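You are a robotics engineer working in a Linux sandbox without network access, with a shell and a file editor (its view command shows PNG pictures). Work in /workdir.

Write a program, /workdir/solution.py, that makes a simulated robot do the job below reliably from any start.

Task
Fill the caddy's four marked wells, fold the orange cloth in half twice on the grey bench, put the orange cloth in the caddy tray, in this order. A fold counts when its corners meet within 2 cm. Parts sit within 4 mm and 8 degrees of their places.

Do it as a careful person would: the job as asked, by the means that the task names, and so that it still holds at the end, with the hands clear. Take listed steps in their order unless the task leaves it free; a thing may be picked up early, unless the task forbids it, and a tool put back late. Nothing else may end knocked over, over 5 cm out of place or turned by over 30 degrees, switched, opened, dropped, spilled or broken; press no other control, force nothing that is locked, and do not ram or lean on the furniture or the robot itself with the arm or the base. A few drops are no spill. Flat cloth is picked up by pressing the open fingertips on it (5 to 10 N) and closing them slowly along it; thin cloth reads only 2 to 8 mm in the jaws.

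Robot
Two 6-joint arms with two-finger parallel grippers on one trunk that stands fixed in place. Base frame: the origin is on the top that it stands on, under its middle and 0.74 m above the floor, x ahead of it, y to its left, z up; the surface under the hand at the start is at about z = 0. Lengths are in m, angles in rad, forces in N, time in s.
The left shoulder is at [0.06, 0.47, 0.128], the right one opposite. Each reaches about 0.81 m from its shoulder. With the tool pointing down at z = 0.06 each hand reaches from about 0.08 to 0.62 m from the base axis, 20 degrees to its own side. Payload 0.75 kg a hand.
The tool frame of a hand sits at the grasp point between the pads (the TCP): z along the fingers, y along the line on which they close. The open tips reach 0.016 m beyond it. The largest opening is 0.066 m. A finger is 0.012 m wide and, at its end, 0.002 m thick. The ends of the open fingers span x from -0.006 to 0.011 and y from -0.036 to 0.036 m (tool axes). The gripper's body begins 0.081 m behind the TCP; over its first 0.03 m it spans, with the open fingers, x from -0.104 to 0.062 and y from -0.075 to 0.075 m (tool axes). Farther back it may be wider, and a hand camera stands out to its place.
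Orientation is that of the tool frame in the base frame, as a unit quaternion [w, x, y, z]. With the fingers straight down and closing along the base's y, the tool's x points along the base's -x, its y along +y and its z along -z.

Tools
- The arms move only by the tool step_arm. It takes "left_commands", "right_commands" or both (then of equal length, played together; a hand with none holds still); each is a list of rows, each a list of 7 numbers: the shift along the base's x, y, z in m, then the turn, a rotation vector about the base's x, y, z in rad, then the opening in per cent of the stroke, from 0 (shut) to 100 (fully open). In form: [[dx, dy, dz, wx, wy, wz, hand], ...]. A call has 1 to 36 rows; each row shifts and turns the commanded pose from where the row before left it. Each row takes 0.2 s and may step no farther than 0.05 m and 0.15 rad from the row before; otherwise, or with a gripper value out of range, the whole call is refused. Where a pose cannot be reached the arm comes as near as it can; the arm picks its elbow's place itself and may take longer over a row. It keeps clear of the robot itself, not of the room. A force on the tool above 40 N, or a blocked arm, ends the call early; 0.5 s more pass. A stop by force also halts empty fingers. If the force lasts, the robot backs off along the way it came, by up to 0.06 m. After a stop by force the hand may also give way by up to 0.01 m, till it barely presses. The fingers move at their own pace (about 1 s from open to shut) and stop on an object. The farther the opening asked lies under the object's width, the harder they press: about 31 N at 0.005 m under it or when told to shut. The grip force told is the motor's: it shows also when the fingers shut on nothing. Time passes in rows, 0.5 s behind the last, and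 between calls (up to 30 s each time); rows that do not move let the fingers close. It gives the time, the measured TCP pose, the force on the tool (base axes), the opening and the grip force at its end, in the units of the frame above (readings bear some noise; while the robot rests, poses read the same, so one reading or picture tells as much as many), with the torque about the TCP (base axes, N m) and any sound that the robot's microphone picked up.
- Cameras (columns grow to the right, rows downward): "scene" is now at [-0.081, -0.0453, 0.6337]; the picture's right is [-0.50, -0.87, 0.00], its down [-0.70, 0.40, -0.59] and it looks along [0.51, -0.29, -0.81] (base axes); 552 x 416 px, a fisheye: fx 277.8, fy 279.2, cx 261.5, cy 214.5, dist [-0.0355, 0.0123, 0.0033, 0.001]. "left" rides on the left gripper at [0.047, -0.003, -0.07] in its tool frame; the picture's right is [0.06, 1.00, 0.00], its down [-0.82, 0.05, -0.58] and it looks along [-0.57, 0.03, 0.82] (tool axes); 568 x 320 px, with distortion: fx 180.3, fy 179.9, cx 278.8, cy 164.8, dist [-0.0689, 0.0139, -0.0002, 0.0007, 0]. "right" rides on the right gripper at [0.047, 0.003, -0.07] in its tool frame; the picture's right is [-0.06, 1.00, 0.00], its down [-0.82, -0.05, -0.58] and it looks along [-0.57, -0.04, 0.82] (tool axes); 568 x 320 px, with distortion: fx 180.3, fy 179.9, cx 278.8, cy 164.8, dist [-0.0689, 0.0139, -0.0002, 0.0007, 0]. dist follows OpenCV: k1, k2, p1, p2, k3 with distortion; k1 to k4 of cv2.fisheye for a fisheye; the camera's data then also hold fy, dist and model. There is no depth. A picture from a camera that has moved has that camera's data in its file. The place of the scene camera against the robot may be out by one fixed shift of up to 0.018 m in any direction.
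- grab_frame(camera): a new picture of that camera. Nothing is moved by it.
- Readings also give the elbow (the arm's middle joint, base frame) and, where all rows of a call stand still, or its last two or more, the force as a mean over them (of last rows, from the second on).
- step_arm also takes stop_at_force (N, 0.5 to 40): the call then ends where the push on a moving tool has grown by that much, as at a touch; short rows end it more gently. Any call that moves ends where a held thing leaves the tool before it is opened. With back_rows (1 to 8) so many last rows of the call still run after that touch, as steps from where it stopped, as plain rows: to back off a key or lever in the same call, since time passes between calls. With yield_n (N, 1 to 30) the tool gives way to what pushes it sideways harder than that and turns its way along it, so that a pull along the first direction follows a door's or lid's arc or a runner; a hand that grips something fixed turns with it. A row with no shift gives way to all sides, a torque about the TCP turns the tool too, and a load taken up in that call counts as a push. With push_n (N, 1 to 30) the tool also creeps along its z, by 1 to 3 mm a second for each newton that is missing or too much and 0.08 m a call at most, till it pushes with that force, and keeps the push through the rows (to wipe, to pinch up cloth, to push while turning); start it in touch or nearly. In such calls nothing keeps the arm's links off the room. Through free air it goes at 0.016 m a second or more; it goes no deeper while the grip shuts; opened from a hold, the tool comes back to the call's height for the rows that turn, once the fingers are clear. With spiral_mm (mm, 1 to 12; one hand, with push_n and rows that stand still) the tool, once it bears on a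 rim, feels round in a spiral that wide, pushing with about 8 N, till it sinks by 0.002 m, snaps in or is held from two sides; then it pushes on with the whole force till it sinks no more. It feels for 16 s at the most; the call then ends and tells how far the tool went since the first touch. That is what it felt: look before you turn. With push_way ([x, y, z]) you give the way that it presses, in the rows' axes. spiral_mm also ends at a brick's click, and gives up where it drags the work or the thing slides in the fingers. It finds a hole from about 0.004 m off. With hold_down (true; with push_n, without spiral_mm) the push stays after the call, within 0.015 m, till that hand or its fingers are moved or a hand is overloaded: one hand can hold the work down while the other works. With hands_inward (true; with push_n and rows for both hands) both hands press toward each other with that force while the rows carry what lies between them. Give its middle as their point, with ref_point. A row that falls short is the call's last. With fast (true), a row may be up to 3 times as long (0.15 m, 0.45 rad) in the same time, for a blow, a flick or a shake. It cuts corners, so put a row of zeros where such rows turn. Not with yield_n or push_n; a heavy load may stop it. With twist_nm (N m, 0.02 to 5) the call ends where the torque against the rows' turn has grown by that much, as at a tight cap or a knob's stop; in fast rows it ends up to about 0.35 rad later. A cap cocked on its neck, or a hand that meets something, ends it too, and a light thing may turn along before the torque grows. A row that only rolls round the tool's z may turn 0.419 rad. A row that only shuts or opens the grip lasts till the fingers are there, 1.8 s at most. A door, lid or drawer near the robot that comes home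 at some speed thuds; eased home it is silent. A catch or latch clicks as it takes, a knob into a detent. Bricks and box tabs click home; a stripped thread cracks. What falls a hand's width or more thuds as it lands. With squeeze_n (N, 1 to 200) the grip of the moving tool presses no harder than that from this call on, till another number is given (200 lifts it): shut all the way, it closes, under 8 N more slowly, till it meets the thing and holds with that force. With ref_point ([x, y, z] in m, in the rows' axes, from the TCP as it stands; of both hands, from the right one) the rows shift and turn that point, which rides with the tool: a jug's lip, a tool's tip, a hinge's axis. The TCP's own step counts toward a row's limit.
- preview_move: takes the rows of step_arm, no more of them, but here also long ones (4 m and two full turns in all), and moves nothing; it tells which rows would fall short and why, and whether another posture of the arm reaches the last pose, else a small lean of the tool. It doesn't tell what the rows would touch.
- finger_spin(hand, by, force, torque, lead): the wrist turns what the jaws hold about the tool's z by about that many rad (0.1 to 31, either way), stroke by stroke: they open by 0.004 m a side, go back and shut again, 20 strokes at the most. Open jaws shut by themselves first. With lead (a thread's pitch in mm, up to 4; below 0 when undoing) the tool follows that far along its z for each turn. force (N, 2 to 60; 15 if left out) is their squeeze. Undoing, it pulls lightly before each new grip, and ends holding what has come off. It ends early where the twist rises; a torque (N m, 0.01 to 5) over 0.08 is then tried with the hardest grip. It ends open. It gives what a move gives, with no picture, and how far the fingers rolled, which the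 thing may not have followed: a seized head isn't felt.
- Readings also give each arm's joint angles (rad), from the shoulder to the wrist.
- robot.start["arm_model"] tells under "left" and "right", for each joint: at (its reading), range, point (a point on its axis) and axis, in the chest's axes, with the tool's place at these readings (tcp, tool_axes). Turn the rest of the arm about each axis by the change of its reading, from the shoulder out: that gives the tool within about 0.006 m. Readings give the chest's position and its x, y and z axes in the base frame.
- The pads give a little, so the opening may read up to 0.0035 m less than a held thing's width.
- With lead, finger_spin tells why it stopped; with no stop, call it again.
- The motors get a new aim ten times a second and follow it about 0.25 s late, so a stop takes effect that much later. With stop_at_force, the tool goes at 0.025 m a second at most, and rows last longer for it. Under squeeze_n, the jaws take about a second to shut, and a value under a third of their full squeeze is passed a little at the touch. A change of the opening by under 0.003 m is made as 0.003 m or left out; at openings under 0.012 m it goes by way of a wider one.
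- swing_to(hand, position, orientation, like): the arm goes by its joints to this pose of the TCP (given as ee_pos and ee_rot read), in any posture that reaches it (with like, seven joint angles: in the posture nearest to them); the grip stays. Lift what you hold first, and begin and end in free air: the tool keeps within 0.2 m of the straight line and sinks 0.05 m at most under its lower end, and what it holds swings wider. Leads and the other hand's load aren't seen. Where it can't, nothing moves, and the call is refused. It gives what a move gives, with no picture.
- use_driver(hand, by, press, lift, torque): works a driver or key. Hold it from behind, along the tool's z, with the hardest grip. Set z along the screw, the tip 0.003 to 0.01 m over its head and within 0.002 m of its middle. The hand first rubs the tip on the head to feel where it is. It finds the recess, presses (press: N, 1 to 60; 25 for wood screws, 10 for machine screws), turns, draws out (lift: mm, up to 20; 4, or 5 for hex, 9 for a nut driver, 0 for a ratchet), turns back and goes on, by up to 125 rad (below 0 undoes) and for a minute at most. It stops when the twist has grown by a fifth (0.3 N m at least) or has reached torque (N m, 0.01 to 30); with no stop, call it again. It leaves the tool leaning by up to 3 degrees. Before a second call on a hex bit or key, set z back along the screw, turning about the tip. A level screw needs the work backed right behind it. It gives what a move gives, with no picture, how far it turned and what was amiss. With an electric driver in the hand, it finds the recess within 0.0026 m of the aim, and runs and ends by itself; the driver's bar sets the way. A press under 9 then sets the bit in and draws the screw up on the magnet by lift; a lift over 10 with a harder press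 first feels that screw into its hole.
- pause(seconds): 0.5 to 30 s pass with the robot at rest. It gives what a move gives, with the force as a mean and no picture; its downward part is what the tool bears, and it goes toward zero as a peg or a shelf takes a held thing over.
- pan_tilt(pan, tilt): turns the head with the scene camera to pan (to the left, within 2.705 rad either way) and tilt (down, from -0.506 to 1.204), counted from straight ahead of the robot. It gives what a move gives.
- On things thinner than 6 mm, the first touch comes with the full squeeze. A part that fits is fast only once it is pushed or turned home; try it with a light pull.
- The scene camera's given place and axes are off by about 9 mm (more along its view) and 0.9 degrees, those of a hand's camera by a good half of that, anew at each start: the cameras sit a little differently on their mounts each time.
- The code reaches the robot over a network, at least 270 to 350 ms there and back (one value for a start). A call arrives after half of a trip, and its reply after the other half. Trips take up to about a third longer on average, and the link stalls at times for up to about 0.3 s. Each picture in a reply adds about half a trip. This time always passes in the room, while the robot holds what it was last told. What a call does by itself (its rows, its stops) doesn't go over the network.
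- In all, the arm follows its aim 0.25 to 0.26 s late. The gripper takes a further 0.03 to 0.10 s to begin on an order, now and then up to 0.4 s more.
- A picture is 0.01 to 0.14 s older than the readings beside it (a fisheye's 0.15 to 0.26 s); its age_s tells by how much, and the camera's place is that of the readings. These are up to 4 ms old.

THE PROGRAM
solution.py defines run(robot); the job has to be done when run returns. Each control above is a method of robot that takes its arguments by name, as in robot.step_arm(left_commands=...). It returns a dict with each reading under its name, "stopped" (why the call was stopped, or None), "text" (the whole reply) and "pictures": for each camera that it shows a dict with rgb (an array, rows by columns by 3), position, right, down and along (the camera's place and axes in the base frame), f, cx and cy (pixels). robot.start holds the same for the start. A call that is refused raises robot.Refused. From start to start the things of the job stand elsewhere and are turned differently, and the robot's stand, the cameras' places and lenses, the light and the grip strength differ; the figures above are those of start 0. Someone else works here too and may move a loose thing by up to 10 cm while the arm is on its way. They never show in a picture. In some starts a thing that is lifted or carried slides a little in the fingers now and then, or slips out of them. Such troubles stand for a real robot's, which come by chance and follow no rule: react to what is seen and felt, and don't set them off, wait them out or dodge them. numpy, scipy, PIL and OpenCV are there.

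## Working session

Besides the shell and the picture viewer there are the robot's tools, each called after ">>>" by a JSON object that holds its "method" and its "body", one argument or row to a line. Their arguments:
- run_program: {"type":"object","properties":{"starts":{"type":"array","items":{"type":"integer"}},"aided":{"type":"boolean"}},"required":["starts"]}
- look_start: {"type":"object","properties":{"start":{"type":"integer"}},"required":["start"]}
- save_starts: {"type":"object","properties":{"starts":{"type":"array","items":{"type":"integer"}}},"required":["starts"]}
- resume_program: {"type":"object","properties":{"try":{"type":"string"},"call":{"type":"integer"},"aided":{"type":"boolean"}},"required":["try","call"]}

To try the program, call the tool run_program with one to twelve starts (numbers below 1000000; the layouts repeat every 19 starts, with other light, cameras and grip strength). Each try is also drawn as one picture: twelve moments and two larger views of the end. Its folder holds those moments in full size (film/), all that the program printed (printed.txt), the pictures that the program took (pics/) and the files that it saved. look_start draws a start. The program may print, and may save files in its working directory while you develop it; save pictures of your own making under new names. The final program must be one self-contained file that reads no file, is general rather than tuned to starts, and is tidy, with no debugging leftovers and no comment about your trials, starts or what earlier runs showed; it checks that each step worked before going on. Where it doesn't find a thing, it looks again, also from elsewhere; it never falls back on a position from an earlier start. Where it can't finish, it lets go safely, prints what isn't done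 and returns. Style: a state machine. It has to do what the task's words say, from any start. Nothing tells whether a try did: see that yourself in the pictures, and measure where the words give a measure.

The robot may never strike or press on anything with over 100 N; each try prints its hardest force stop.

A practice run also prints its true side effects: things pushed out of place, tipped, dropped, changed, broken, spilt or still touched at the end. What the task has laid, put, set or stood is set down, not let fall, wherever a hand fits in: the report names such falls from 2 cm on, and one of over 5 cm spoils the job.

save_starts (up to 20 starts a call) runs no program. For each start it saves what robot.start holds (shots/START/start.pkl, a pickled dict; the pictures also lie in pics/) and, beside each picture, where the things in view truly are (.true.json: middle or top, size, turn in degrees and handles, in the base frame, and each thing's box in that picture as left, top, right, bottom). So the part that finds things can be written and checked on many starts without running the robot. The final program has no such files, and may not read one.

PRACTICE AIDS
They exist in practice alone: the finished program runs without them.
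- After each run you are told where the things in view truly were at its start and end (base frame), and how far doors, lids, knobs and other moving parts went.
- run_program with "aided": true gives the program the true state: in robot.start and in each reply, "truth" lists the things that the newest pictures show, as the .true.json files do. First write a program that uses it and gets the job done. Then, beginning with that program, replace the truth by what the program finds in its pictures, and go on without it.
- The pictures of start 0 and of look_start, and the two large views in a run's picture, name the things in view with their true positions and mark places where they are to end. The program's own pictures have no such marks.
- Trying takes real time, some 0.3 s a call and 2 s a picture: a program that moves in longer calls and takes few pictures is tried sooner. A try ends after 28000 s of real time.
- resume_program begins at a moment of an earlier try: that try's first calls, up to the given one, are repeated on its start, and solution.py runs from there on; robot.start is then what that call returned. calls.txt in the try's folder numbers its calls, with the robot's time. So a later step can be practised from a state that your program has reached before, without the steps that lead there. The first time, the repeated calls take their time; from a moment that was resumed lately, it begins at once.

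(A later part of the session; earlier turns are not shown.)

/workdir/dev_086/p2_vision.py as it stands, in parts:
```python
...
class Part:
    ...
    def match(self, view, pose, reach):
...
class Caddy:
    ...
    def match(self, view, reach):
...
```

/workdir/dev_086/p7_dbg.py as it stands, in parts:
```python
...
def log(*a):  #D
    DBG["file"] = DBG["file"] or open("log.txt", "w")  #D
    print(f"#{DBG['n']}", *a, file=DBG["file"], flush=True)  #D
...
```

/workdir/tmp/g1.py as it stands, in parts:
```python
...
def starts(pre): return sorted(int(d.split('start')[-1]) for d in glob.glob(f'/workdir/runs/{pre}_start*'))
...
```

```bash
cd /workdir; cat dev/p8_job.py
```

```text
# ---------------------------------------------------------------- the job

PARK = {"left": (np.array([0.22, 0.5, 0.25]), tool_axes(0.0)), "right": (np.array([0.25, -0.47, 0.25]), tool_axes(0.0))}
LOOKOUTS = (("right", (0.28, -0.2, 0.3)), ("left", (0.28, 0.15, 0.3)), ("right", (0.45, -0.2, 0.26)),
            ("left", (0.45, 0.15, 0.26)))
SLIDES = [(slid, turned) for turned in (0.0, 0.2, -0.2, 0.45, -0.45)        # how a part may have moved in the fingers
          for slid in (0.0, 0.007, 0.014, 0.021, 0.028, 0.035, 0.042, -0.007)]
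JAM = 0.021                 # a hand that stays this far above its command is held up
PART_TRIES = 12
SETBACKS = 16


class Wells:
    """A state machine: each state does one step, checks it and returns the state that follows."""

    def __init__(self, robot):
        self.arms = Arms(robot)
        self.caddy = None
        self.caddy_seen = None          # the caddy as the scene camera has it
        self.caddy_error = None         # the caddy as the right hand has it, in the axes of caddy_seen
        self.parts = {}                 # where each part was last seen
        self.seated = set()
        self.stowed = False             # whether the cloth was seen to lie in the tray
        self.misses = []                # (part, place) where a closer look did not find it
        self.tries = Counter()
        self.move = None                # the move under way
        self.held = None                # pose of the held part in tool axes
        self.clutter = np.zeros((0, 4))

    # ------------------------------------------------------------ shared steps

    def obstacles(self, but=None):
        rows = [POLE, self.clutter] + [footprint(part, pose) for part, pose in self.parts.items() if part is not but]
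        if self.caddy is not None:
            corners = self.caddy.outline(margin=-0.004)
            for a, b in zip(corners, np.roll(corners, 1, axis=0)):
                rows += [[[*spot[:2], 0.004, Caddy.TOP]] for spot in np.linspace(a, b, 12)]
        return np.vstack(rows)

    def travel(self, hand, goal, load=None, but=None, step=0.045):
        """Takes a hand, with the points of its load (tool axes), to a pose over whatever stands between."""
        points = hand_points(self.arms.opening[hand])
        points = points if load is None else np.vstack([points, load])
        self.arms.move({hand: route(hand, self.arms.pose[hand], goal, points, self.obstacles(but))}, step)

    def park(self):
        arms, paths = self.arms, {}
        for hand in HANDS:
            arms.unwind(hand, PARK[hand])
            tcp, axes = arms.pose[hand]
            if np.linalg.norm(tcp - PARK[hand][0]) > 0.04:
                start = (level(tcp, max(tcp[2], 0.2)), axes)
                poses = route(hand, start, PARK[hand], hand_points(STROKE), self.obstacles())
                paths[hand] = [start] + poses + poses[-1:] * (4 - len(poses))
        if paths:
            arms.move(paths, 0.048)

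    def overview(self):
        """Parks the hands and takes a scene picture, in which the caddy is found anew."""
        self.park()
        for pan in (0.0, -0.45, 0.45):
            self.arms.head(pan, 1.0)
            view = self.arms.look("scene")
            if self.seated:
                middle, yaws, spread = self.caddy.origin, self.caddy.yaw + np.arange(-0.6, 0.61, 0.15), 0.16
            else:
                middle, yaws, spread = np.array([0.38, -0.1, 0.0]), np.arange(0, 6.28, 0.17), 0.33
            score, caddy = Caddy.search(view, middle, yaws, spread, self.tries["tray"] > 0)
            log("overview caddy", score)  #D
            if score > 0.3:
                yaws = caddy.yaw + np.arange(-0.15, 0.16, 0.02)
                self.caddy_seen = Caddy.search(view, caddy.origin, yaws, 0.02, self.tries["tray"] > 0)[1]
                self.place_caddy(self.caddy_seen)
                return view
        raise Setback("the caddy is not in sight")

    def place_caddy(self, caddy):
        self.caddy = caddy
        self.parts.update({part: caddy.seat(part) for part in self.seated})

    def correct_caddy(self):
        """Places the caddy where the right hand will find it, by how far off the scene camera was before."""
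        seen, error = self.caddy_seen, self.caddy_error
        if error:
            self.place_caddy(Caddy(seen.at(error.origin), seen.axes @ error.axes))

    def map_clutter(self, view, but_cloth=False):
        """Notes where the bench is not bare, leaving out the caddy and the parts."""
        plan = Plan((0.36, 0.0), 0.62, 0.004)
        known = np.any([view.mask("teal", 0.5)] + [part.cover(view, pose, 0.008) for part, pose in self.parts.items()], 0)
        if but_cloth:
            cloth = cv2.morphologyEx(np.uint8(view.mask("orange")), cv2.MORPH_OPEN, np.ones((4, 4), np.uint8))
            known |= cv2.dilate(cloth, np.ones((9, 9), np.uint8)) > 0
        busy = plan.lay(view, ((view.sat > 0.14) | (view.val < 0.55)) & ~known) > 0.5
        busy &= plan.fill(self.caddy.outline(margin=0.03)) == 0
        busy &= (plan.points[..., 0] > 0.08) & (plan.points[..., 0] < WALL_X - 0.03)
        spots, counts = np.unique(np.round(plan.points[busy][:, :2] / 0.02), axis=0, return_counts=True)
        spots = 0.02 * spots[counts > 2]
        soft = view.holds(view.mask("orange"), view.project(np.c_[spots, np.zeros(len(spots))]))
        self.clutter = np.c_[spots, np.full(len(spots), 0.01), np.where(soft, 0.03, 0.042)]

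    # ------------------------------------------------------------ filling the wells

    def locate(self, view, part):
        """Looks for a part anywhere in a picture but in its well, standing or lying; gives the fit and its pose."""
        def doubt(spot):
            failed = sum(other is part and np.linalg.norm(level(spot - place)) < 0.08 for other, place in self.misses)
            return 0.15 * failed + (0.3 if abs(spot[1]) > 0.42 else 0) + (1 if abs(spot[1]) > 0.7 else 0)

        free = view.free
        view.free = free & ~np.any([other.cover(view, self.caddy.seat(other), 0.006) for other in self.seated] + [~free], 0)
        score, pose = part.search(view, doubt)
        if score < 0.6 or self.tries[part]:
            fallen = part.search(view, doubt, lying=True)
            log("lying", fallen)  #D
            score, pose = max((score, pose), (fallen[0] - 0.05, fallen[1]), key=first)
        view.free = free
        log("locate", part.name, score, pose)  #D
        return score, pose

    def in_well(self, view, part):
        """How well the picture fits the part standing in its well."""
        free, view.free = view.free, view.free & ~view.mask("teal", 0.5)
        score, _ = part.slide(view, self.caddy.seat(part), 0.007, 0.001)
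        view.free = free
        log("in_well", part.name, score)  #D
        return score

    def survey(self):
        """Finds the caddy and the parts. One that was seated may be hidden; it counts unless it is seen elsewhere."""
        view = self.overview()
        self.parts = {}
        for part in PARTS:
            inside = self.in_well(view, part)
            score, pose = self.locate(view, part) if inside < 0.4 else (0.0, None)
            if score > (0.65 if part in self.seated else 0.35) and (
                    inside < 0.15 or np.linalg.norm(pose.foot - self.caddy.seat(part).foot) > 0.02):
                self.seated.discard(part)
                self.parts[part] = pose
            elif inside > 0.15:
                self.seated.add(part)
        self.place_caddy(self.caddy)
        self.map_clutter(view)
        if len(self.seated) == len(PARTS):
            return None if self.tries["tray"] else self.survey_cloth
        if self.tries["setback"] >= SETBACKS:
            return None
        return self.choose_part if len(self.parts) == len(PARTS) else self.search_bench

    def search_bench(self):
        """Looks through the hand cameras for the parts that the scene camera does not show."""
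        for hand, point in LOOKOUTS:
            missing = [part for part in PARTS if part not in self.parts]
            if missing:
                self.arms.opening[hand] = STROKE
                self.travel(hand, (np.array(point), tool_axes(outward(hand, np.array(point)), 0.1)))
                view = self.arms.look(hand)
                for part in missing:
                    score, pose = self.locate(view, part)
                    if score > 0.3:
                        self.parts[part] = pose
                self.park()
        return self.choose_part

    def plan_for(self, part):
        """Straight into the well if that is comfortable, else first to a better place or back onto its foot."""
        pose, obstacles = self.parts[part], self.obstacles(part)
        if pose.axis[2] < 0.7:
            spots = free_spots(obstacles, self.caddy, level(pose.foot), 4)
            move = plan_move(part, pose, [Pose(spot, UP) for spot in spots], HANDS, (0.95, 1.05, 1.15), obstacles)
            turned = [Pose(spot + part.radius * UP - part.grip * axis, axis) for spot in spots[:2] for axis in ring(10)]
            if not np.isfinite(move.cost):
                turned = [goal for goal in turned if any(
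                    best_grasp(hand, part, goal, 1.0, obstacles)[0] < 5 for hand in HANDS)]
                move = plan_move(part, pose, turned, HANDS, (1.57, 1.3, 1.85, 1.05, 2.1), obstacles)
            return move
        move = plan_move(part, pose, [self.caddy.seat(part)], ["right"], (0.2, 0.1, 0.0, 0.3, 0.4, 0.5, 0.6), obstacles)
        if move.cost > 6:
            spots = free_spots(obstacles, self.caddy, np.array([0.25, -0.1, 0.0]), 3)
            goals = [Pose(spot, UP) for spot in spots if np.linalg.norm(spot - pose.foot) > 0.06]
            relay = plan_move(part, pose, goals, HANDS, (0.2, 0.0, 0.4, 0.6, 0.8), obstacles)
            move = min(move, relay._replace(cost=relay.cost + 6 + 3 * self.tries[part]), key=first)
        return move

    def choose_part(self):
        """Takes the far wells first, so that the hand camera has the empty ones under it."""
        waiting = [part for part in self.parts if part not in self.seated and self.tries[part] < PART_TRIES]
        for part in sorted(waiting, key=lambda part: -np.linalg.norm(self.caddy.seat(part).foot - SHOULDER["right"])):
            self.move = self.plan_for(part)
            log("plan", part.name, self.move.cost, self.move.hand, self.move.goal)  #D
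            if np.isfinite(self.move.cost):
                self.tries[part] += 1
                return self.approach_part
        return None

    def see_part(self, view, part, tracking):
        """Finds a loose part in a hand camera's picture, where it was last seen or near there."""
        def upright(pose):
            return np.r_[pose.axis[:2] / 0.05, pose.foot[2] / 0.012]

        def fallen(pose):
            return np.r_[pose.axis[2] / 0.1, (pose.foot[2] - part.radius) / 0.012]

        last = self.parts[part]
        best = part.fit(view, last, upright if last.axis[2] > 0.7 else fallen) if tracking else (0.0, None)
        for lying in (False, True):
            if best[0] < 0.5:
                score, pose = part.search(view, lambda spot: int(np.linalg.norm(level(spot - last.foot)) > 0.18), lying)
                if score > 0.35:
                    best = max(best, part.fit(view, pose, fallen if lying else upright), key=first)
        log("see_part", part.name, best)  #D
        if best[1]: draw(view, part.edges(view, best[1])[1])  #D
        return best[1] if best[0] > 0.4 else None

    def approach_part(self):
        """Looks at the part from above and from close by, and plans anew if it is not as it was planned for."""
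        _, part, hand, axes, _, _ = self.move
        arms = self.arms
        if np.linalg.norm(arms.pose[other_hand(hand)][0] - PARK[other_hand(hand)][0]) > 0.04:
            self.park()
        arms.opening[hand] = STROKE
        for close in (False, True):
            last = self.parts[part]
            tcp = grasp_at(part, last, axes)
            if close:
                arms.move({hand: [(level(tcp, arms.pose[hand][0][2]), axes), (tcp + 0.04 * UP, axes)]}, 0.025, 1.0)
            else:
                self.travel(hand, (tcp + 0.095 * axes[:, 2] / axes[2, 2], axes))
            pose = self.see_part(arms.look(hand), part, close)
            if pose is None:
                self.misses.append((part, last.foot))
                return self.survey
            self.parts[part] = pose
            moved = np.linalg.norm(level(pose.foot - last.foot))
            if moved > (0.015 if close else 0.05) or pose.axis @ last.axis < 0.97:
                arms.shift({hand: 0.06 * close * UP})
                return self.choose_part
        return self.grip_part

    def grip_part(self):
        _, part, hand, axes, _, _ = self.move
        arms, pose = self.arms, self.parts[part]
        if pose.axis[2] < 0.7:
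            axes = turn(np.cross(axes[:, 1], unit(axes[:, 1] - pose.axis * (axes[:, 1] @ pose.axis)))) @ axes
        tcp = grasp_at(part, pose, axes)
        arms.opening[hand] = min(STROKE, part.width + 0.02)
        arms.move({hand: [(level(tcp, arms.pose[hand][0][2]), axes), (tcp, axes)]}, 0.015, 1.0)
        arms.settle({hand: tcp}, np.zeros(3), np.array([0.002, 0.002, 0.003]))
        tcp, axes = arms.pose[hand]
        self.held = Pose((pose.foot - tcp) @ axes * [1, 0, 1], unit(pose.axis @ axes * [1, 0, 1]))
        arms.grip({hand: part.width + 0.004})
        arms.grip({hand: 0.0})
        self.check_grip()
        self.tries["seat"] = 0
        return self.carry_part

    def check_grip(self):
        if self.arms.gap(self.move.hand) < 0.008:
            raise Setback(f"the {self.move.part.name} is not in the fingers")

    def see_held(self, view, lowered=False, jolted=False):
        """Measures how the part sits in the fingers, where it may have slid or turned; gives its pose.

        The mouth of the well is left out if it may hide the foot, or if the foot is as dark as the well."""
        self.check_grip()
        part, (tcp, axes) = self.move.part, self.arms.pose[self.move.hand]
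        last = Pose(tcp + axes @ self.held.foot, axes @ self.held.axis)
        up = (tcp - last.foot) @ last.axis
        free = view.free
        if lowered or part.colours[0] == "black":
            view.free = free & ~self.caddy.mouth(view, part)
        best = (part.agreement(view, last) + part.overlap(view, last) + 0.06, last)
        for slid, turned in SLIDES:
            if best[0] < (1.7 if jolted else 1.1) or slid == turned == 0:
                axis = turn(turned * axes[:, 1]) @ last.axis
                guess = Pose(last.foot + up * last.axis - (up + slid) * axis, axis)

                def prior(pose):
                    off = pose.foot - guess.foot + (up + slid) * (pose.axis - axis)
                    return np.r_[off @ axes / [0.004, 0.0015, 0.008], (pose.axis - axis) @ axes / [0.06, 0.04, 0.06]]

                share, pose = part.fit(view, guess, prior)
                best = max(best, (share + part.overlap(view, pose) - 3 * abs(slid) - 0.8 * abs(turned), pose), key=first)
        pose = best[1] if best[0] > 0.6 else last
        log("see_held", round(best[0], 2), (1000 * self.held.foot).round(1), "->", (1000 * (pose.foot - tcp) @ axes).round(1), np.degrees(pose.axis @ axes).round(1))  #D
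        draw(view, part.edges(view, pose)[1])  #D
        self.held = Pose((pose.foot - tcp) @ axes, pose.axis @ axes)
        view.free = free & ~part.cover(view, pose)
        return pose

    def holding_at(self, foot, axis, axes):
        """The tool pose near these axes that puts the held part's foot and axis there."""
        axes = turn(np.cross(axes @ self.held.axis, axis)) @ axes
        return foot - axes @ self.held.foot, axes

    def load(self):
        """Points round both ends of the held part (tool axes)."""
        part, (foot, axis) = self.move.part, self.held
        return np.vstack([end + part.radius * ring(8) @ frame(axis).T for end in (foot, foot + part.height * axis)])

    def carry_part(self):
        """Lifts the part, finds the caddy through the hand's camera and takes the part over its well."""
        _, part, hand, _, axes, goal = self.move
        arms = self.arms
        arms.shift({hand: 0.05 * UP}, 0.015)
        self.see_held(arms.look(hand))
        if np.linalg.norm(goal.foot - self.caddy.seat(part).foot) > 0.001:
            return self.stand_part
        self.correct_caddy()
        lean = lean_of(self.holding_at(goal.foot, UP, axes)[1])
        expected = self.caddy
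        if not self.caddy_error or self.tries[part] > 1:
            self.place_caddy(self.look_for_caddy(0.15, 0.04)[1][-1])
        view, guesses = self.look_for_caddy(0.08, -0.01)
        try:
            self.see_caddy(view, guesses, 0.01)
        except Setback:
            self.place_caddy(expected)
            self.see_caddy(*self.look_for_caddy(0.09, 0.0, 0.055), 0.01)
        seat = self.caddy.seat(part)
        if np.linalg.norm(seat.foot - goal.foot) > 0.05:
            cost, axes = best_grasp(hand, part, seat, lean, self.obstacles(part))
            if not np.isfinite(cost):
                raise Setback("the well is out of reach")
        self.travel(hand, self.holding_at(seat.foot + 0.05 * seat.axis, seat.axis, axes), self.load(), part, 0.02)
        return self.align_part

    def look_for_caddy(self, height, back, aside=0.0):
        """Takes the held part that high over its well and that far short of it; gives a picture and guesses.

        From aside, over the tray, the part does not hide the row of wells."""
        _, part, hand, _, axes, _ = self.move
        place = self.caddy.seat(part).foot + height * UP - aside * self.caddy.axes[:, 1]
        tcp, axes = self.holding_at(place, UP, axes)
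        axes = turn(max(lean_of(axes) - 0.22, 0.0) * axes[:, 1]) @ axes
        tcp = tcp + back * unit(level(axes[:, 0]))
        while np.linalg.norm(tcp - WRIST_TO_TCP * axes[:, 2] - SHOULDER[hand]) > 0.58:
            tcp = tcp - 0.01 * way(outward(hand, tcp))
        self.travel(hand, (tcp, axes), self.load(), part, 0.03)
        view = self.arms.look(hand)
        self.see_held(view)
        score, found = Caddy.search(view, self.caddy.origin, self.caddy.yaw + np.arange(-0.6, 0.61, 0.05), 0.13)
        log("caddy search", score, found and found.origin - self.caddy.origin)  #D
        return view, [self.caddy] + [found] * (score > 0.04)

    def see_caddy(self, view, guesses, leeway):
        """Fits the caddy in a hand camera's picture, leaving out what the parts in its wells cover."""
        def fit(guess):
            view.free = ~np.any([~free] + [part.cover(view, guess.seat(part), 0.002) for part in self.seated], 0)
            return guess.fit(view, self.move.part.well, leeway)

        free = view.free
        count, caddy = max(map(fit, guesses), key=first)
        if count < 45 and leeway > 0.003:
            shifted = [Caddy(guess.origin + shift, guess.axes) for guess in guesses
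                       for shift in np.vstack([0.007 * ring(6), 0.015 * ring(10)])]
            count, caddy = max((count + 3, caddy), *map(fit, shifted), key=first)
        log("see_caddy", count, caddy.at(Caddy.WELLS[self.move.part.well]), np.degrees(caddy.axes[:2, 2]).round(1))  #D
        draw(view, view.project(caddy.at(caddy.edges(caddy.local(view.origin))[0])))  #D
        draw(view, caddy.match(view, 2)[1], colour=(0, 0, 255))  #D
        if count < 8 + 1200 * leeway and leeway > 0.003:
            raise Setback("the wells cannot be made out")
        if count >= 10:
            self.place_caddy(caddy)

    def see_offset(self, leeway, **how):
        """From one picture of both: the held part's foot and axis against the mouth of its well (caddy axes)."""
        view = self.arms.look(self.move.hand)
        pose = self.see_held(view, **how)
        self.see_caddy(view, [self.caddy], leeway)
        miss, axis = self.caddy.local(pose.foot) - Caddy.WELLS[self.move.part.well], pose.axis @ self.caddy.axes
        log("OFFSET", (1000 * miss).round(1), np.degrees(axis[:2]).round(1))  #D
        return miss, np.linalg.norm(axis[:2])

    def align_part(self):
        """Brings the foot just over the well, upright."""
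        part, hand, arms = self.move.part, self.move.hand, self.arms
        for look in range(6):
            miss, lean = self.see_offset(0.002 if look else 0.006, jolted=not look and self.tries["seat"] > 0)
            if look and np.linalg.norm(miss[:2]) < 0.0008 + 0.0002 * look and 0.001 < miss[2] < 0.009 and lean < 0.06:
                break
            mouth, up = self.caddy.at(Caddy.WELLS[part.well]), self.caddy.axes[:, 2]
            if lean > 0.03 or np.linalg.norm(miss[:2]) > 0.008:
                arms.move({hand: [self.holding_at(mouth + 0.018 * up, up, arms.pose[hand][1])]}, 0.015, 1.0)
            arms.settle({hand: mouth + 0.005 * up}, self.held.foot, np.array([0.0006, 0.0006, 0.002]), run_up=True)
        return self.seat_part

    def seat_part(self):
        """Lowers the part into the well, every other time feeling for it, and lets go only when it is seen to be in."""
        part, hand, arms = self.move.part, self.move.hand, self.arms
        self.tries["seat"] += 1
        if self.tries["seat"] % 2:
            arms.shift({hand: -0.016 * UP}, 0.003)
        else:
            arms.press({hand: [0.0] * 3}, 6, spiral_mm=5)
            log("SPIRAL", arms.reply["text"][:300])  #D
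        miss, _ = self.see_offset(0.002, lowered=True)
        entered = miss[2] < -0.004 and np.linalg.norm(miss[:2]) < 0.003 - 0.45 * miss[2]
        if entered:
            arms.shift({hand: -(Caddy.TOP - Caddy.FLOOR + miss[2] + 0.001) * UP}, 0.004)
        if not entered or arms.pose[hand][0][2] - arms.aim[hand][0][2] > JAM:
            arms.shift({hand: (0.04 + 0.02 * entered) * UP}, 0.01)
            self.tries[part] += 1
            if self.tries[part] >= PART_TRIES:
                raise Setback(f"the {part.name} does not go into its well")
            return self.align_part
        self.seated.add(part)
        self.parts[part] = self.caddy.seat(part)
        self.caddy_error = Caddy(self.caddy_seen.local(self.caddy.origin), self.caddy_seen.axes.T @ self.caddy.axes)
        return self.release_part

    def stand_part(self):
        """Sets the held part down on the bench."""
        _, part, hand, _, axes, goal = self.move
        self.travel(hand, self.holding_at(goal.foot + 0.035 * UP, goal.axis, axes), self.load(), part, 0.03)
        self.see_held(self.arms.look(hand))
        self.arms.move({hand: [self.holding_at(goal.foot + 0.012 * UP, goal.axis, axes)]}, 0.01, 1.0)
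        self.arms.touch([hand], 3)
        self.parts[part] = goal
        return self.release_part

    def release_part(self):
        hand, arms = self.move.hand, self.arms
        self.held = None
        arms.grip({hand: self.move.part.width + 0.014}, 3)
        arms.shift({hand: 0.09 * UP}, 0.02)
        return self.survey

    # ------------------------------------------------------------ setbacks

    def recover(self):
        """Puts back a part that is still held, frees the hands and starts from a new look."""
        arms = self.arms
        if self.held is not None:
            arms.grip({self.move.hand: 0.0})
        if self.held is not None and arms.gap(self.move.hand) > 0.008:
            if self.move.goal is self.parts[self.move.part]:
                return self.lower_part
            self.move = self.move._replace(place=self.move.pick, goal=self.parts[self.move.part])
            arms.shift({self.move.hand: 0.04 * UP}, 0.02)
            self.see_held(arms.look(self.move.hand))
            return self.stand_part
        self.held = None
        arms.grip({hand: max(arms.gap(hand), 0.045) for hand in HANDS})
        return self.survey

    def lower_part(self):
        """The last resort for a held part: straight down until it rests."""
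        self.held = None
        self.arms.touch([self.move.hand], 3)
        return self.release_part
```

```bash
cd /workdir/tmp; cat g14.py | head -40; for p in 084 085 086; do echo == $p; python g14.py $p 2>&1 | grep -E "^--|ironed|free" ; done
```

```text
import sys,re,numpy as np
from g1 import starts,f
from g7 import rows
pre=sys.argv[1]
for s in sys.argv[2:] or starts(pre):
    L=rows(pre,s); I=[i for i,x in enumerate(L) if x['tag']=='FOLD2']
    for i in I:
        j=max(k for k in range(i) if L[k]['tag']=='hang'); c=L[j]['c']; o=np.argsort(-c[:,2]); b,a=o[:2],o[2:]
        k=max(k for k in range(i) if L[k]['tag']=='before'); c=L[k]['c']; a0,a1=sorted(a,key=lambda n:c[n,0]); b0,b1=sorted(b,key=lambda n:c[n,0])
        print('--',s)
        for x in L[k:i+1]:
            if x['c'] is not None and x['tag'] in('down','parted','free','pressed','opened','tamped','levelled','crimped','ironed'):
                c=x['c']; t=x.get('tips'); o=c[a1]*[1,1,0]
                print('  %3d %-7s'%(x['n'],x['tag']),'a0',f(c[a0]-o),'b0',f(c[b0]-o),'b1',f(c[b1]-o),'a1',f(c[a1]-o),('tip '+f(t[0]-o)) if t is not None else '')
== 084
-- 40
  283 free    a0 (-40   4  23) b0 ( -5   4   3) b1 ( -1 -25   4) a1 (  0   0   3) 
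  296 ironed  a0 (-15   8  28) b0 ( -4   7   2) b1 (  5 -19   5) a1 (  0   0   2) 
-- 41
  282 free    a0 (-106 -45  23) b0 (-21 -17  29) b1 ( -9 -14   3) a1 (  0   0   1) 
  295 ironed  a0 (-107 -44  19) b0 (-18 -15   7) b1 (-13   4   2) a1 (  0   0   1) 
-- 45
  319 free    a0 (-14  -5  24) b0 ( 16   5  11) b1 (-26 -35   2) a1 (  0   0   4) 
  333 ironed  a0 ( -7   6   6) b0 ( 17   9   1) b1 (-20 -34   2) a1 (  0   0   2) 
-- 47
  405 free    a0 (-15  19  21) b0 (  6  14  20) b1 (  1  22   5) a1 (  0   0   1) 
  419 ironed  a0 ( -4  30   9) b0 ( 11  22  11) b1 ( -6  20   2) a1 (  0   0   1) 
-- 48
  387 free    a0 (-50  18  21) b0 (-55 -32  18) b1 ( -5  -7   3) a1 (  0   0   1) 
  400 ironed  a0 (-38  16   4) b0 (-53 -31  22) b1 ( -7  -2   4) a1 (  0   0   3) 
-- 49
  453 free    a0 (-37  -9  30) b0 ( -5   9  24) b1 (-17 -20   2) a1 (  0   0   4) 
  467 ironed  a0 (-18   0  25) b0 (  1  12  14) b1 (-18 -21   3) a1 (  0   0   2) 
-- 51
  331 free    a0 (  2  -7  19) b0 (  8  -7  22) b1 (  1   3   8) a1 (  0   0   4) 
  344 ironed  a0 (  4  -3  16) b0 ( 14  -4  17) b1 (  2   2   9) a1 (  0   0   3) 
-- 52
  322 free    a0 (-24 -11  19) b0 (  0 -11   4) b1 (  8 -29   2) a1 (  0   0   6) 
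  335 ironed  a0 ( -2 -16  12) b0 ( -3 -11   4) b1 ( 11 -28   2) a1 (  0   0   5) 
-- 54
  380 free    a0 (-15 -32  24) b0 ( 15  -1  18) b1 ( 11 -37   8) a1 (  0   0   1) 
  393 ironed  a0 (  1 -18  11) b0 (  9   7   6) b1 ( 13 -32   8) a1 (  0   0   1) 
-- 55
  309 free    a0 (-12 -14  15) b0 (  3   4   6) b1 ( -3   0   3) a1 (  0   0   1) 
  324 ironed  a0 (-20  -5  18) b0 ( -1   5   7) b1 ( -3   0   3) a1 (  0   0   1) 
-- 56
  449 free    a0 (-15   4   6) b0 ( -8  -2  19) b1 ( -9 -25   3) a1 (  0   0   1) 
  462 ironed  a0 (-10  13   1) b0 (  0  -1  17) b1 ( -4 -25   3) a1 (  0   0   1) 
== 085
-- 57
  372 free    a0 ( 22 -15  12) b0 ( 20  -5  23) b1 ( 14   1   1) a1 (  0   0   1) 
  385 ironed  a0 (  2 -11   9) b0 (  9   4  21) b1 ( 12   2   1) a1 (  0   0   1) 
-- 59
  337 free    a0 (-102 -74  13) b0 ( 20 -18  11) b1 ( -2   8   4) a1 (  0   0   5) 
  350 ironed  a0 (-85 -87   9) b0 ( 26 -18  10) b1 ( -4   7   1) a1 (  0   0   2) 
-- 61
  351 free    a0 (  0  42  13) b0 ( 28 -27   8) b1 ( 24 -33   9) a1 (  0   0   1) 
  364 ironed  a0 (  5  54   5) b0 ( 36 -16   4) b1 ( 29 -28   5) a1 (  0   0   1) 
-- 62
  369 free    a0 (-20  -3  17) b0 (-10   4  19) b1 ( -1   5  11) a1 (  0   0   1) 
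  382 ironed  a0 (-18  -4  17) b0 ( -8   2  16) b1 ( -2   6   8) a1 (  0   0   1) 
-- 64
  358 free    a0 (-18  10   9) b0 ( -3   5   4) b1 (  6 -21   6) a1 (  0   0   1) 
  372 ironed  a0 (-14  17   3) b0 (  1  14   3) b1 (  6 -15   3) a1 (  0   0   1) 
-- 66
  348 free    a0 (-18 -15  19) b0 (-15  -7  31) b1 (-19  -2  15) a1 (  0   0   1) 
  361 ironed  a0 (-17  -6   9) b0 (  5   1   6) b1 (-21   9   1) a1 (  0   0   1) 
-- 68
  422 free    a0 (-18   6  22) b0 (-11  15   7) b1 ( -3   4   1) a1 (  0   0   1) 
  435 ironed  a0 (-20  14  13) b0 (-10  17   6) b1 ( -3   4   1) a1 (  0   0   1) 
-- 71
  341 free    a0 (-22  -9  24) b0 ( -4  -6  18) b1 ( -2  -6   6) a1 (  0   0   5) 
  354 ironed  a0 ( -9  -5  12) b0 (  1  -5   6) b1 ( -2  -7   4) a1 (  0   0   4) 
-- 72
  306 free    a0 (-11   7  22) b0 ( -9  25   6) b1 ( -8  22   3) a1 (  0   0   5) 
  319 ironed  a0 ( -6  14   9) b0 (-10  25   8) b1 ( -9  23   1) a1 (  0   0   3) 
== 086
-- 57
  307 free    a0 (-19   6  23) b0 ( 10  -2  16) b1 (-18  15   1) a1 (  0   0   1) 
  321 ironed  a0 (-13  16   9) b0 (  9   6  16) b1 (-19  15   1) a1 (  0   0   1) 
-- 66
  393 free    a0 (-25  -2  23) b0 ( 13   1   7) b1 ( -8  -7   8) a1 (  0   0   1) 
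  406 ironed  a0 ( -7   6  11) b0 ( 10   6   7) b1 ( -6  -6   3) a1 (  0   0   1) 
-- 69
  370 free    a0 (-50 -92  28) b0 ( -3 -19  38) b1 ( 15  -9  20) a1 (  0   0   1) 
  384 ironed  a0 (-38 -65  17) b0 ( -6 -21  11) b1 ( 16   4   9) a1 (  0   0   2) 
-- 74
  325 free    a0 (-23 -27  13) b0 ( -1   8  16) b1 (-15   6   1) a1 (  0   0   5) 
  340 ironed  a0 (-22 -16  27) b0 (-15  14   3) b1 (-12  11   1) a1 (  0   0   3) 
-- 77
  314 free    a0 ( 13   8  27) b0 (  6  23  19) b1 ( 13  -8   3) a1 (  0   0   1) 
  328 ironed  a0 ( 22 -13   7) b0 ( 16  11   9) b1 ( 13  -5   2) a1 (  0   0   1) 
-- 79
  285 free    a0 (-30 -10   9) b0 (-23   1  19) b1 ( -8  20   1) a1 (  0   0   1) 
  298 ironed  a0 (-31 -13  16) b0 (-23  -7  19) b1 (-16  21   2) a1 (  0   0   1) 
-- 82
  273 free    a0 ( -5  -7  21) b0 ( 20 -23   7) b1 (  1  -2   8) a1 (  0   0   5) 
  286 ironed  a0 (  6  -3   6) b0 ( 20 -27   1) b1 (-10  -4   3) a1 (  0   0   1) 
-- 84
  334 free    a0 (-14  -3  28) b0 ( 15  -4  23) b1 ( -2   4   3) a1 (  0   0   1) 
  347 ironed  a0 (  5   4   9) b0 ( 20  10   5) b1 ( -3   6   1) a1 (  0   0   1) 
-- 89
  324 free    a0 (  3  -1  24) b0 (  3  14   5) b1 (  8 -44   5) a1 (  0   0   1) 
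  337 ironed  a0 ( -7  -9   5) b0 (  3   7   6) b1 ( 11 -44   4) a1 (  0   0   1) 
-- 94
  320 free    a0 (-26  13  21) b0 ( -8   7  19) b1 (  4  13   3) a1 (  0   0   1) 
  333 ironed  a0 (-15  15   6) b0 (  0   7  13) b1 (  3  12   1) a1 (  0   0   1) 
```

```bash
cd /workdir/tmp; cat g1.py | head -20; cat g7.py | head -40; cat m.py | head -50; grep -nE "STATE (lay_half|close_fold|lift_strip)|AIM|LOWER|EDGES|^lane" ../runs/086_start69/log.txt | tail -50 | cut -c1-220; for s in 86 66 69; do grep -c "STATE survey_cloth" ../runs/086_start$s/log.txt; done
```

```text
# fold-1 story: upper minus lower corner (along, left, z) per side, in mm
import sys,re,glob,numpy as np
def Ts(pre,s):
    out=[];state=None
    for l in open(f'/workdir/runs/{pre}_start{s}/log.txt'):
        if '== STATE' in l: state=l.split()[3]
        if re.match(r'#\d+ T ',l):
            c=np.array([[int(v) for v in g.split()] for g in re.findall(r'\[([-\d ]+)\]',l.split('meet')[0])],float)
            out.append((l.split()[2],state,c,int(l.split()[0][1:]),l))
        elif re.match(r'#\d+ (PINCH|LOWER|AREA|corner|  tips|HOLD)',l): out.append((l.split()[1],state,None,int(l.split()[0][1:]),l))
    return out
f=lambda v:'('+' '.join('%3d'%round(x) for x in v)+')'
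def starts(pre): return sorted(int(d.split('start')[-1]) for d in glob.glob(f'/workdir/runs/{pre}_start*'))
if __name__=='__main__':
  pre=sys.argv[1]
  for s in sys.argv[2:] or starts(pre):
    L=Ts(pre,s); I=[i for i,x in enumerate(L) if x[0]=='FOLD1']
    for i in I:
        j=max(k for k in range(i) if L[k][0]=='hang'); c=L[j][2]; o=np.argsort(-c[:,2]); up=sorted(o[:2],key=lambda k:-c[k,1]); c=L[i][2]; lo=sorted(o[2:],key=lambda k:-c[k,1])
        left=(c[lo[0]]-c[lo[1]])*[1,1,0]; left/=np.linalg.norm(left); sg=-np.sign(c[lo,0].mean()-365); along=np.cross(left,[0,0,1])*sg; R=np.array([along,left,[0,0,1]])
# fold-1 story with fingertips
import sys,re,numpy as np
from g1 import starts,f
def rows(pre,s):
    out=[]
    for l in open(f'/workdir/runs/{pre}_start{s}/log.txt'):
        n=int(l.split()[0][1:]) if re.match(r'#\d+ ',l) else None
        if n is None: continue
        if re.match(r'#\d+ T ',l):
            c=np.array([[int(v) for v in g.split()] for g in re.findall(r'\[([-\d ]+)\]',l.split('meet')[0])],float); out.append(dict(tag=l.split()[2],c=c,n=n,l=l))
        elif re.match(r'#\d+   tips',l):
            t=np.array([[float(v) for v in g.split(',')] for g in re.findall(r'array\(\[(.*?)\]\)',l)[:2]])*1000
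            out[-1]['tips']=t; out[-1]['extra']=l.split(')] ')[-1].strip() if ')] ' in l else ''
        elif re.match(r'#\d+ (PINCH|LOWER|AIM|MISS|SETBACK|VARIANT|== STATE|HOLD)',l): out.append(dict(tag=l.split()[1] if '==' not in l else 'S:'+l.split()[3],c=None,n=n,l=l))
    return out
if __name__=='__main__':
  pre=sys.argv[1]
  for s in sys.argv[2:] or starts(pre):
    L=rows(pre,s)
    for i in [i for i,x in enumerate(L) if x['tag']=='FOLD1']:
        j=max(k for k in range(i) if L[k]['tag']=='hang'); c=L[j]['c']; o=np.argsort(-c[:,2]); up=sorted(o[:2],key=lambda k:-c[k,1]); c=L[i]['c']; lo=sorted(o[2:],key=lambda k:-c[k,1])
        left=(c[lo[0]]-c[lo[1]])*[1,1,0]; left/=np.linalg.norm(left); sg=-np.sign(c[lo,0].mean()-365); along=np.cross(left,[0,0,1])*sg; R=np.array([along,left,[0,0,1]])
        p=max(k for k in range(j) if L[k]['tag']=='PINCH'); ins=re.findall(r'float64\((.*?)\)',L[p]['l'])
        print('--',s,'sense',int(sg),'PINCH',L[p]['l'].split()[2],[round(1000*float(x)) for x in ins[:2]],ins[2:],'yaw',round(np.degrees(np.arctan2(-left[0],left[1]))))
        k=max(k for k in range(i) if L[k]['tag']=='short'); c0=L[k]['c']
        for x in L[k:i+2]:
            if x['c'] is not None and x['tag'] in('short','high','down','opened','free','ironed','low','FOLD1','FOLD1p'):
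                c=x['c']; t=x.get('tips')
                print('  %3d %-6s'%(x['n'],x['tag']),'up-lo',f(R@(c[up[0]]-c[lo[0]])),f(R@(c[up[1]]-c[lo[1]])),'lo moved',f(R@(c[lo[0]]-c0[lo[0]])),f(R@(c[lo[1]]-c0[lo[1]])), ('tip-lo '+f(R@(t[0]-c[lo[0]]))+f(R@(t[1]-c[lo[1]]))) if t is not None and x['tag']!='opened' else '')
            elif x['tag'] in('AIM','MISS'): print('      ',re.sub(r'array|\s+',' ',x['l'].split(' ',1)[1]))
            elif x['tag']=='LOWER': print('       LOWER',x['l'].split()[2],re.findall(r'float64\((\d\.\d+)\)',x['l']),[re.sub(r'\s+','',g) for g in re.findall(r'\(\d, array\((\[.*?\])',x['l'])])
# corner measures: fold 1, fold 2 and end; 3D / level
import sys,numpy as np
from g1 import starts
from g7 import rows
def pw(c,k): d=np.linalg.norm(c[:,None,:k]-c[:,:k],axis=2); return d
for pre in sys.argv[1:]:
  A=[]
  for s in starts(pre):
    L=rows(pre,s); g=lambda t:[x['c'] for x in L if x['tag']==t and x['c'] is not None]
    o='%3d '%s; r=[]
    if g('FOLD1'):
        c=g('FOLD1')[-1]; v=[np.sort(pw(c,k)[np.triu_indices(4,1)])[1] for k in (3,2)]; o+='F1 %3d/%3d '%tuple(v); r+=v
    for t in ('FOLD2','LAST'):
        if g(t):
            c=g(t)[-1]; v=[pw(c,3).max(),pw(c,2).max(),np.linalg.norm(c-c.mean(0),axis=1).max()]; o+='| %s %3d/%3d mean%3d z %-14s'%(t,*v,np.sort(c[:,2]).astype(int)); r+=v
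    print(o); A+=[r]*(len(r)==8)
  A=np.array(A); print(pre,'median',np.median(A,0).round(),'<=20',(A<=20).sum(0),'of',len(A))
575:#264 == STATE lay_half 522.0 air duster
587:#266 AIM [301. 165.   0.] 180
589:#267 EDGES left [ 3. 24.] [0.68]
591:#268 EDGES right [15. 13.] [0.55]
592:#268 LOWER 1 [(array([0.2981, 0.3221, 0.    ]), (2, array([ -9, -24,   1]))), (array([0.2862, 0.0361, 0.    ]), (3, array([ 20, -11,  13])))]
593:#268 AIM [292. 183.   0.] 178
600:#269 AIM [292. 183.   0.] 178
602:#270 EDGES left [ 4. -8.] [0.79]
604:#271 EDGES right [-8. -6.] [0.57]
605:#271 LOWER 1 [(array([0.2936, 0.3145, 0.    ]), (2, array([ -6, -17,   1]))), (array([0.2936, 0.0297, 0.    ]), (3, array([12, -5, 13])))]
606:#271 == STATE close_fold 534.6 air duster
607:#271 AIM [294. 176.   0.] 180
614:#272 AIM [294. 176.   0.] 180
616:#273 EDGES left [  7. -11.] [0.88]
618:#274 EDGES right [-4. -6.] [0.53]
619:#274 LOWER 1 [(array([0.2866, 0.3035, 0.    ]), (2, array([-3, -5,  1]))), (array([0.298 , 0.0237, 0.    ]), (3, array([ 9,  1, 12])))]
620:#274 AIM [292. 168.   0.] -178
694:#300 == STATE lift_strip 593.1 air duster
798:#336 == STATE lift_strip 652.4 air duster
855:#357 AIM [362. 137.   0.] 11
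857:#358 EDGES left [ -5. -20.] [0.19 0.08]
859:#359 EDGES right [ 2. -7.] [0.58]
860:#359 LOWER 1 [(array([0.3468, 0.189 , 0.    ]), (2, array([-12,   8,   1]))), (array([0.3731, 0.0627, 0.    ]), (1, array([-25, 123,  18])))]
861:#359 AIM [352. 115.   0.] 4
868:#360 AIM [352. 115.   0.] 4
870:#361 EDGES left [-5.  5.] [0.08 0.09]
872:#362 EDGES right [5. 2.] [0.55]
873:#362 LOWER 0 [(array([0.3417, 0.1934, 0.    ]), (2, array([-7,  4,  1]))), (array([0.3779, 0.0651, 0.    ]), (1, array([-30, 121,  18])))]
874:#362 == STATE close_fold 689.2 air duster
875:#362 AIM [349. 120.   0.] 6
882:#363 AIM [349. 120.   0.] 6
884:#364 EDGES left [-4.  7.] [0.06 0.13]
886:#365 EDGES right [nan  7.] []
887:#365 LOWER 1 [(array([0.3367, 0.2004, 0.    ]), (2, array([-2, -3,  1]))), (array([0.3729, 0.0718, 0.    ]), (1, array([-25, 114,  18])))]
888:#365 AIM [349. 128.   0.] 10
16
13
13
```

```bash
cd /workdir/tmp; cat > g40.py <<'E'
import sys,re,numpy as np,glob
from g1 import starts
def pw(c,k): return np.linalg.norm(c[:,None,:k]-c[:,:k],axis=2)
R=[]
for pre in sys.argv[1:]:
  for s in starts(pre):
    lane=None; cur=None; area=None; pinch=None
    for l in open(f'/workdir/runs/{pre}_start{s}/log.txt'):
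        w=l.split()
        if len(w)<2 or not re.match(r'#\d+$',w[0]): continue
        if w[1]=='lane': lane=float(w[2])
        if w[1]=='AREA': area=float(w[2])
        if w[1]=='PINCH': pinch=(int(w[2]),[round(1000*float(x)) for x in re.findall(r'float64\((.*?)\)',l)[:2]],re.findall(r'float64\((.*?)\)',l)[2:])
        if '== STATE lay_half' in l: cur=dict(lo=[],sc=[],lane=lane,area=area,pinch=pinch)
        if cur is None: continue
        if w[1]=='LOWER':
            a=[np.array([float(v) for v in g.split(',')]) for g in re.findall(r'\(array\(\[(.*?)\]\), \(',l)]
            cur['lo'].append(a)
        if w[1]=='EDGES':
            g=re.findall(r'\[(.*?)\]',l)[-1].split(); cur['sc'].append(max([float(x) for x in g],default=0))
        if w[1]=='T' and w[2]=='FOLD1':
            c=np.array([[int(v) for v in g.split()] for g in re.findall(r'\[([-\d ]+)\]',l.split('meet')[0])],float)
            e=np.sort(pw(c,3)[np.triu_indices(4,1)])[1]
            lo=cur['lo']; 
            off=[round(1000*((a+b)[1]/2-cur['lane'])) for a,b in lo]; yaw=[round(np.degrees(np.arctan2(-(a-b)[0],(a-b)[1]))) for a,b in lo]; wd=[round(1000*np.linalg.norm(a-b)) for a,b in lo]
            xs=[round(500*(a+b)[0]) for a,b in lo]
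            R.append((e,f"{pre} {s:3d} F1 {e:3.0f} off {off} yaw {yaw} w {wd} x {xs} sc {cur['sc'][2:4]} area {cur['area']} pinch {cur['pinch']}")); cur=None
for e,t in sorted(R): print(t)
E
python g40.py 083 084 085 086
```

```text
084  51 F1   8 off [-2, -9, -12] yaw [-1, 0, 0] w [275, 282, 281] x [281, 287, 289] sc [0.84, 0.88] area 1.02 pinch (216, [23, 25], ['0.93', '0.67'])
084  55 F1   9 off [-9, -3, 2] yaw [2, 3, 3] w [275, 274, 278] x [304, 305, 303] sc [0.88, 0.53] area 0.91 pinch (208, [23, 29], ['0.92', '0.16'])
086  82 F1  10 off [-14, -23, -29] yaw [4, 6, 4] w [276, 277, 269] x [299, 300, 297] sc [0.91, 0.95] area 1.05 pinch (230, [24, 13], ['0.82', '0.84'])
085  71 F1  11 off [40, 32, 28] yaw [0, 1, 3] w [246, 267, 279] x [278, 267, 270] sc [0.87, 0.64] area 0.94 pinch (215, [26, 27], ['0.84', '0.83'])
083   6 F1  12 off [9, 1, 0] yaw [-1, 0, 0] w [275, 280, 271] x [284, 282, 282] sc [0.88, 0.64] area 0.96 pinch (209, [22, 26], ['0.96', '0.67'])
086  84 F1  13 off [2, 1, 0] yaw [-1, -1, 0] w [280, 279, 277] x [304, 306, 307] sc [0.73, 0.91] area 0.88 pinch (228, [24, 10], ['0.86', '0.94'])
083  12 F1  13 off [22, 17, 9] yaw [-7, -4, -1] w [291, 288, 280] x [281, 284, 284] sc [0.9, 0.32] area 1.08 pinch (224, [18, 27], ['0.93', '0.9'])
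085  68 F1  14 off [4, 5, 6] yaw [0, 0, 1] w [278, 285, 287] x [286, 291, 293] sc [0.9, 0.89] area 0.99 pinch (222, [24, 26], ['0.82', '0.84'])
086  94 F1  14 off [-9, -8, -8] yaw [-1, -2, -2] w [264, 264, 261] x [290, 289, 287] sc [0.89, 0.84] area 0.88 pinch (219, [21, 20], ['0.74', '0.94'])
085  62 F1  15 off [-11, -15, -19] yaw [-1, 2, 3] w [271, 275, 275] x [283, 288, 289] sc [0.74, 0.81] area 0.86 pinch (218, [21, 25], ['0.96', '0.79'])
083   5 F1  15 off [-11, -16, -21] yaw [-3, -5, -5] w [267, 270, 275] x [286, 289, 290] sc [0.92, 0.81] area 0.91 pinch (214, [23, 23], ['0.8', '0.32'])
083   1 F1  16 off [-17, -25, -32] yaw [-1, -1, -1] w [267, 266, 263] x [292, 291, 286] sc [0.42, 0.93] area 1.04 pinch (213, [22, 27], ['0.95', '0.6'])
085  57 F1  16 off [3, 3, 4] yaw [2, 2, 2] w [277, 275, 270] x [289, 288, 285] sc [0.87, 0.22] area 0.98 pinch (206, [24, 17], ['0.94', '0.72'])
086  66 F1  18 off [9, 11, 12] yaw [-2, -1, 3] w [281, 275, 269] x [304, 302, 307] sc [0.91, 0] area 0.91 pinch (202, [24, 26], ['0.53', '0.68'])
083   0 F1  18 off [14, 19, 21] yaw [0, 1, 1] w [277, 274, 271] x [303, 299, 297] sc [0.91, 0.89] area 0.99 pinch (211, [26, 27], ['0.88', '0.8'])
083   8 F1  18 off [-22, -32, -45] yaw [4, 3, 0] w [273, 276, 274] x [298, 299, 296] sc [0.83, 0.91] area 1.01 pinch (230, [23, 13], ['0.95', '0.65'])
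083  15 F1  18 off [-1, -4, -7] yaw [0, 1, 1] w [279, 276, 272] x [282, 280, 279] sc [0.97, 0.22] area 1.02 pinch (221, [24, 25], ['0.74', '0.82'])
083   4 F1  19 off [-6, -11, -15] yaw [-1, -2, -3] w [275, 274, 271] x [290, 285, 282] sc [0.87, 0.96] area 1.01 pinch (211, [23, 28], ['0.94', '0.77'])
085  64 F1  19 off [19, 24, 27] yaw [-2, 0, 4] w [271, 268, 265] x [304, 302, 300] sc [0.9, 0.48] area 0.93 pinch (213, [26, 23], ['0.68', '0.8'])
086  74 F1  21 off [7, 12, 16] yaw [0, 1, 2] w [275, 276, 280] x [319, 320, 319] sc [0.89, 0.48] area 1.01 pinch (219, [23, 26], ['0.54', '0.67'])
086  79 F1  21 off [12, 9, 7] yaw [-8, -5, -4] w [262, 281, 289] x [263, 277, 280] sc [0.9, 0.88] area 0.97 pinch (226, [24, 19], ['0.89', '0.8'])
084  41 F1  21 off [-1, -4, -6] yaw [-5, -5, -4] w [265, 279, 286] x [271, 280, 284] sc [0.86, 0.92] area 1.02 pinch (228, [21, 22], ['0.86', '0.75'])
086  57 F1  23 off [7, 8, 9] yaw [1, 1, 1] w [278, 275, 270] x [296, 293, 294] sc [0.91, 0.9] area 0.99 pinch (235, [23, 10], ['0.88', '0.94'])
083   2 F1  23 off [24, 27, 25] yaw [-6, -6, -5] w [282, 279, 273] x [298, 300, 301] sc [0.91, 0.71] area 1.08 pinch (214, [23, 25], ['0.76', '0.89'])
084  49 F1  23 off [14, 15, 16] yaw [-4, -2, 0] w [276, 282, 286] x [287, 296, 299] sc [0.89, 0.14] area 0.99 pinch (223, [23, 26], ['0.57', '0.7'])
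085  72 F1  24 off [4, 2, -1] yaw [-1, -1, -1] w [281, 279, 274] x [305, 304, 304] sc [0.21, 0.84] area 0.96 pinch (211, [25, 24], ['0.64', '0.44'])
084  47 F1  24 off [-3, -6, -8] yaw [0, 0, -1] w [275, 275, 269] x [304, 303, 302] sc [0.16, 0.97] area 0.98 pinch (218, [25, 23], ['0.72', '0.77'])
085  59 F1  24 off [3, 3, 1] yaw [0, 1, 2] w [286, 281, 274] x [302, 302, 303] sc [0.92, 0.83] area 0.94 pinch (217, [24, 24], ['0.85', '0.89'])
084  56 F1  24 off [4, 6, 5] yaw [-1, 1, 3] w [259, 256, 260] x [301, 303, 300] sc [0.75, 0.34] area 0.9 pinch (214, [20, 27], ['0.89', '0.95'])
083  18 F1  25 off [12, 12, 13] yaw [2, 1, 1] w [270, 268, 264] x [307, 305, 303] sc [0.56, 0.92] area 0.94 pinch (207, [23, 24], ['0.62', '0.77'])
084  40 F1  25 off [14, 16, 15] yaw [-4, -3, -1] w [286, 279, 274] x [288, 289, 288] sc [0.84, 0.74] area 0.98 pinch (214, [24, 26], ['0.5', '0.8'])
084  52 F1  25 off [42, 47, 45] yaw [0, 3, 9] w [254, 261, 275] x [293, 271, 271] sc [0.93, 0.56] area 0.98 pinch (215, [23, 26], ['0.7', '0.84'])
085  66 F1  26 off [9, 10, 9] yaw [-4, -4, -4] w [278, 271, 265] x [275, 275, 275] sc [0.69, 0.69] area 0.96 pinch (206, [22, 23], ['0.92', '0.4'])
086  77 F1  31 off [29, 32, 29] yaw [-7, -7, -5] w [270, 281, 278] x [299, 300, 299] sc [0.9, 0.91] area 0.91 pinch (207, [23, 24], ['0.47', '0.88'])
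084  50 F1  32 off [13, 5, -4] yaw [-5, -3, -2] w [281, 281, 273] x [283, 285, 285] sc [0.74, 0.58] area 0.99 pinch (220, [18, 30], ['0.92', '0.91'])
083  11 F1  34 off [-1, 0, 0] yaw [-1, 1, 1] w [269, 275, 280] x [290, 299, 300] sc [0.93, 0.17] area 1.03 pinch (225, [24, 24], ['0.86', '0.93'])
086  89 F1  39 off [23, 22, 21] yaw [-5, -4, -2] w [282, 284, 285] x [295, 295, 294] sc [0.9, 0.83] area 0.84 pinch (221, [23, 23], ['0.81', '0.95'])
084  45 F1  42 off [7, 11, 12] yaw [-4, -3, -1] w [276, 272, 267] x [304, 300, 297] sc [0.89, 0.93] area 1.04 pinch (194, [24, 27], ['0.59', '0.54'])
086  69 F1  51 off [19, 12, 4] yaw [-2, 0, 2] w [286, 285, 280] x [292, 294, 292] sc [0.79, 0.57] area 1.02 pinch (235, [18, 27], ['0.9', '0.95'])
083  16 F1  54 off [41, 62, 59] yaw [0, -2, 6] w [248, 243, 258] x [318, 287, 286] sc [0.86, 0.52] area 0.97 pinch (207, [23, 26], ['0.59', '0.92'])
084  48 F1  62 off [-50, -52, -53] yaw [6, 0, 0] w [277, 267, 263] x [344, 350, 359] sc [0.59, 0.54] area 0.84 pinch (222, [23, 18], ['0.79', '0.68'])
084  54 F1  62 off [43, 52, 52] yaw [0, 2, 9] w [253, 262, 276] x [316, 291, 288] sc [0.91, 0.35] area 0.84 pinch (215, [23, 23], ['0.82', '0.89'])
085  61 F1  68 off [-27, -37, -45] yaw [4, 2, 2] w [276, 264, 267] x [286, 283, 271] sc [0.1, 0.91] area 0.97 pinch (219, [21, 25], ['0.92', '0.82'])
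```

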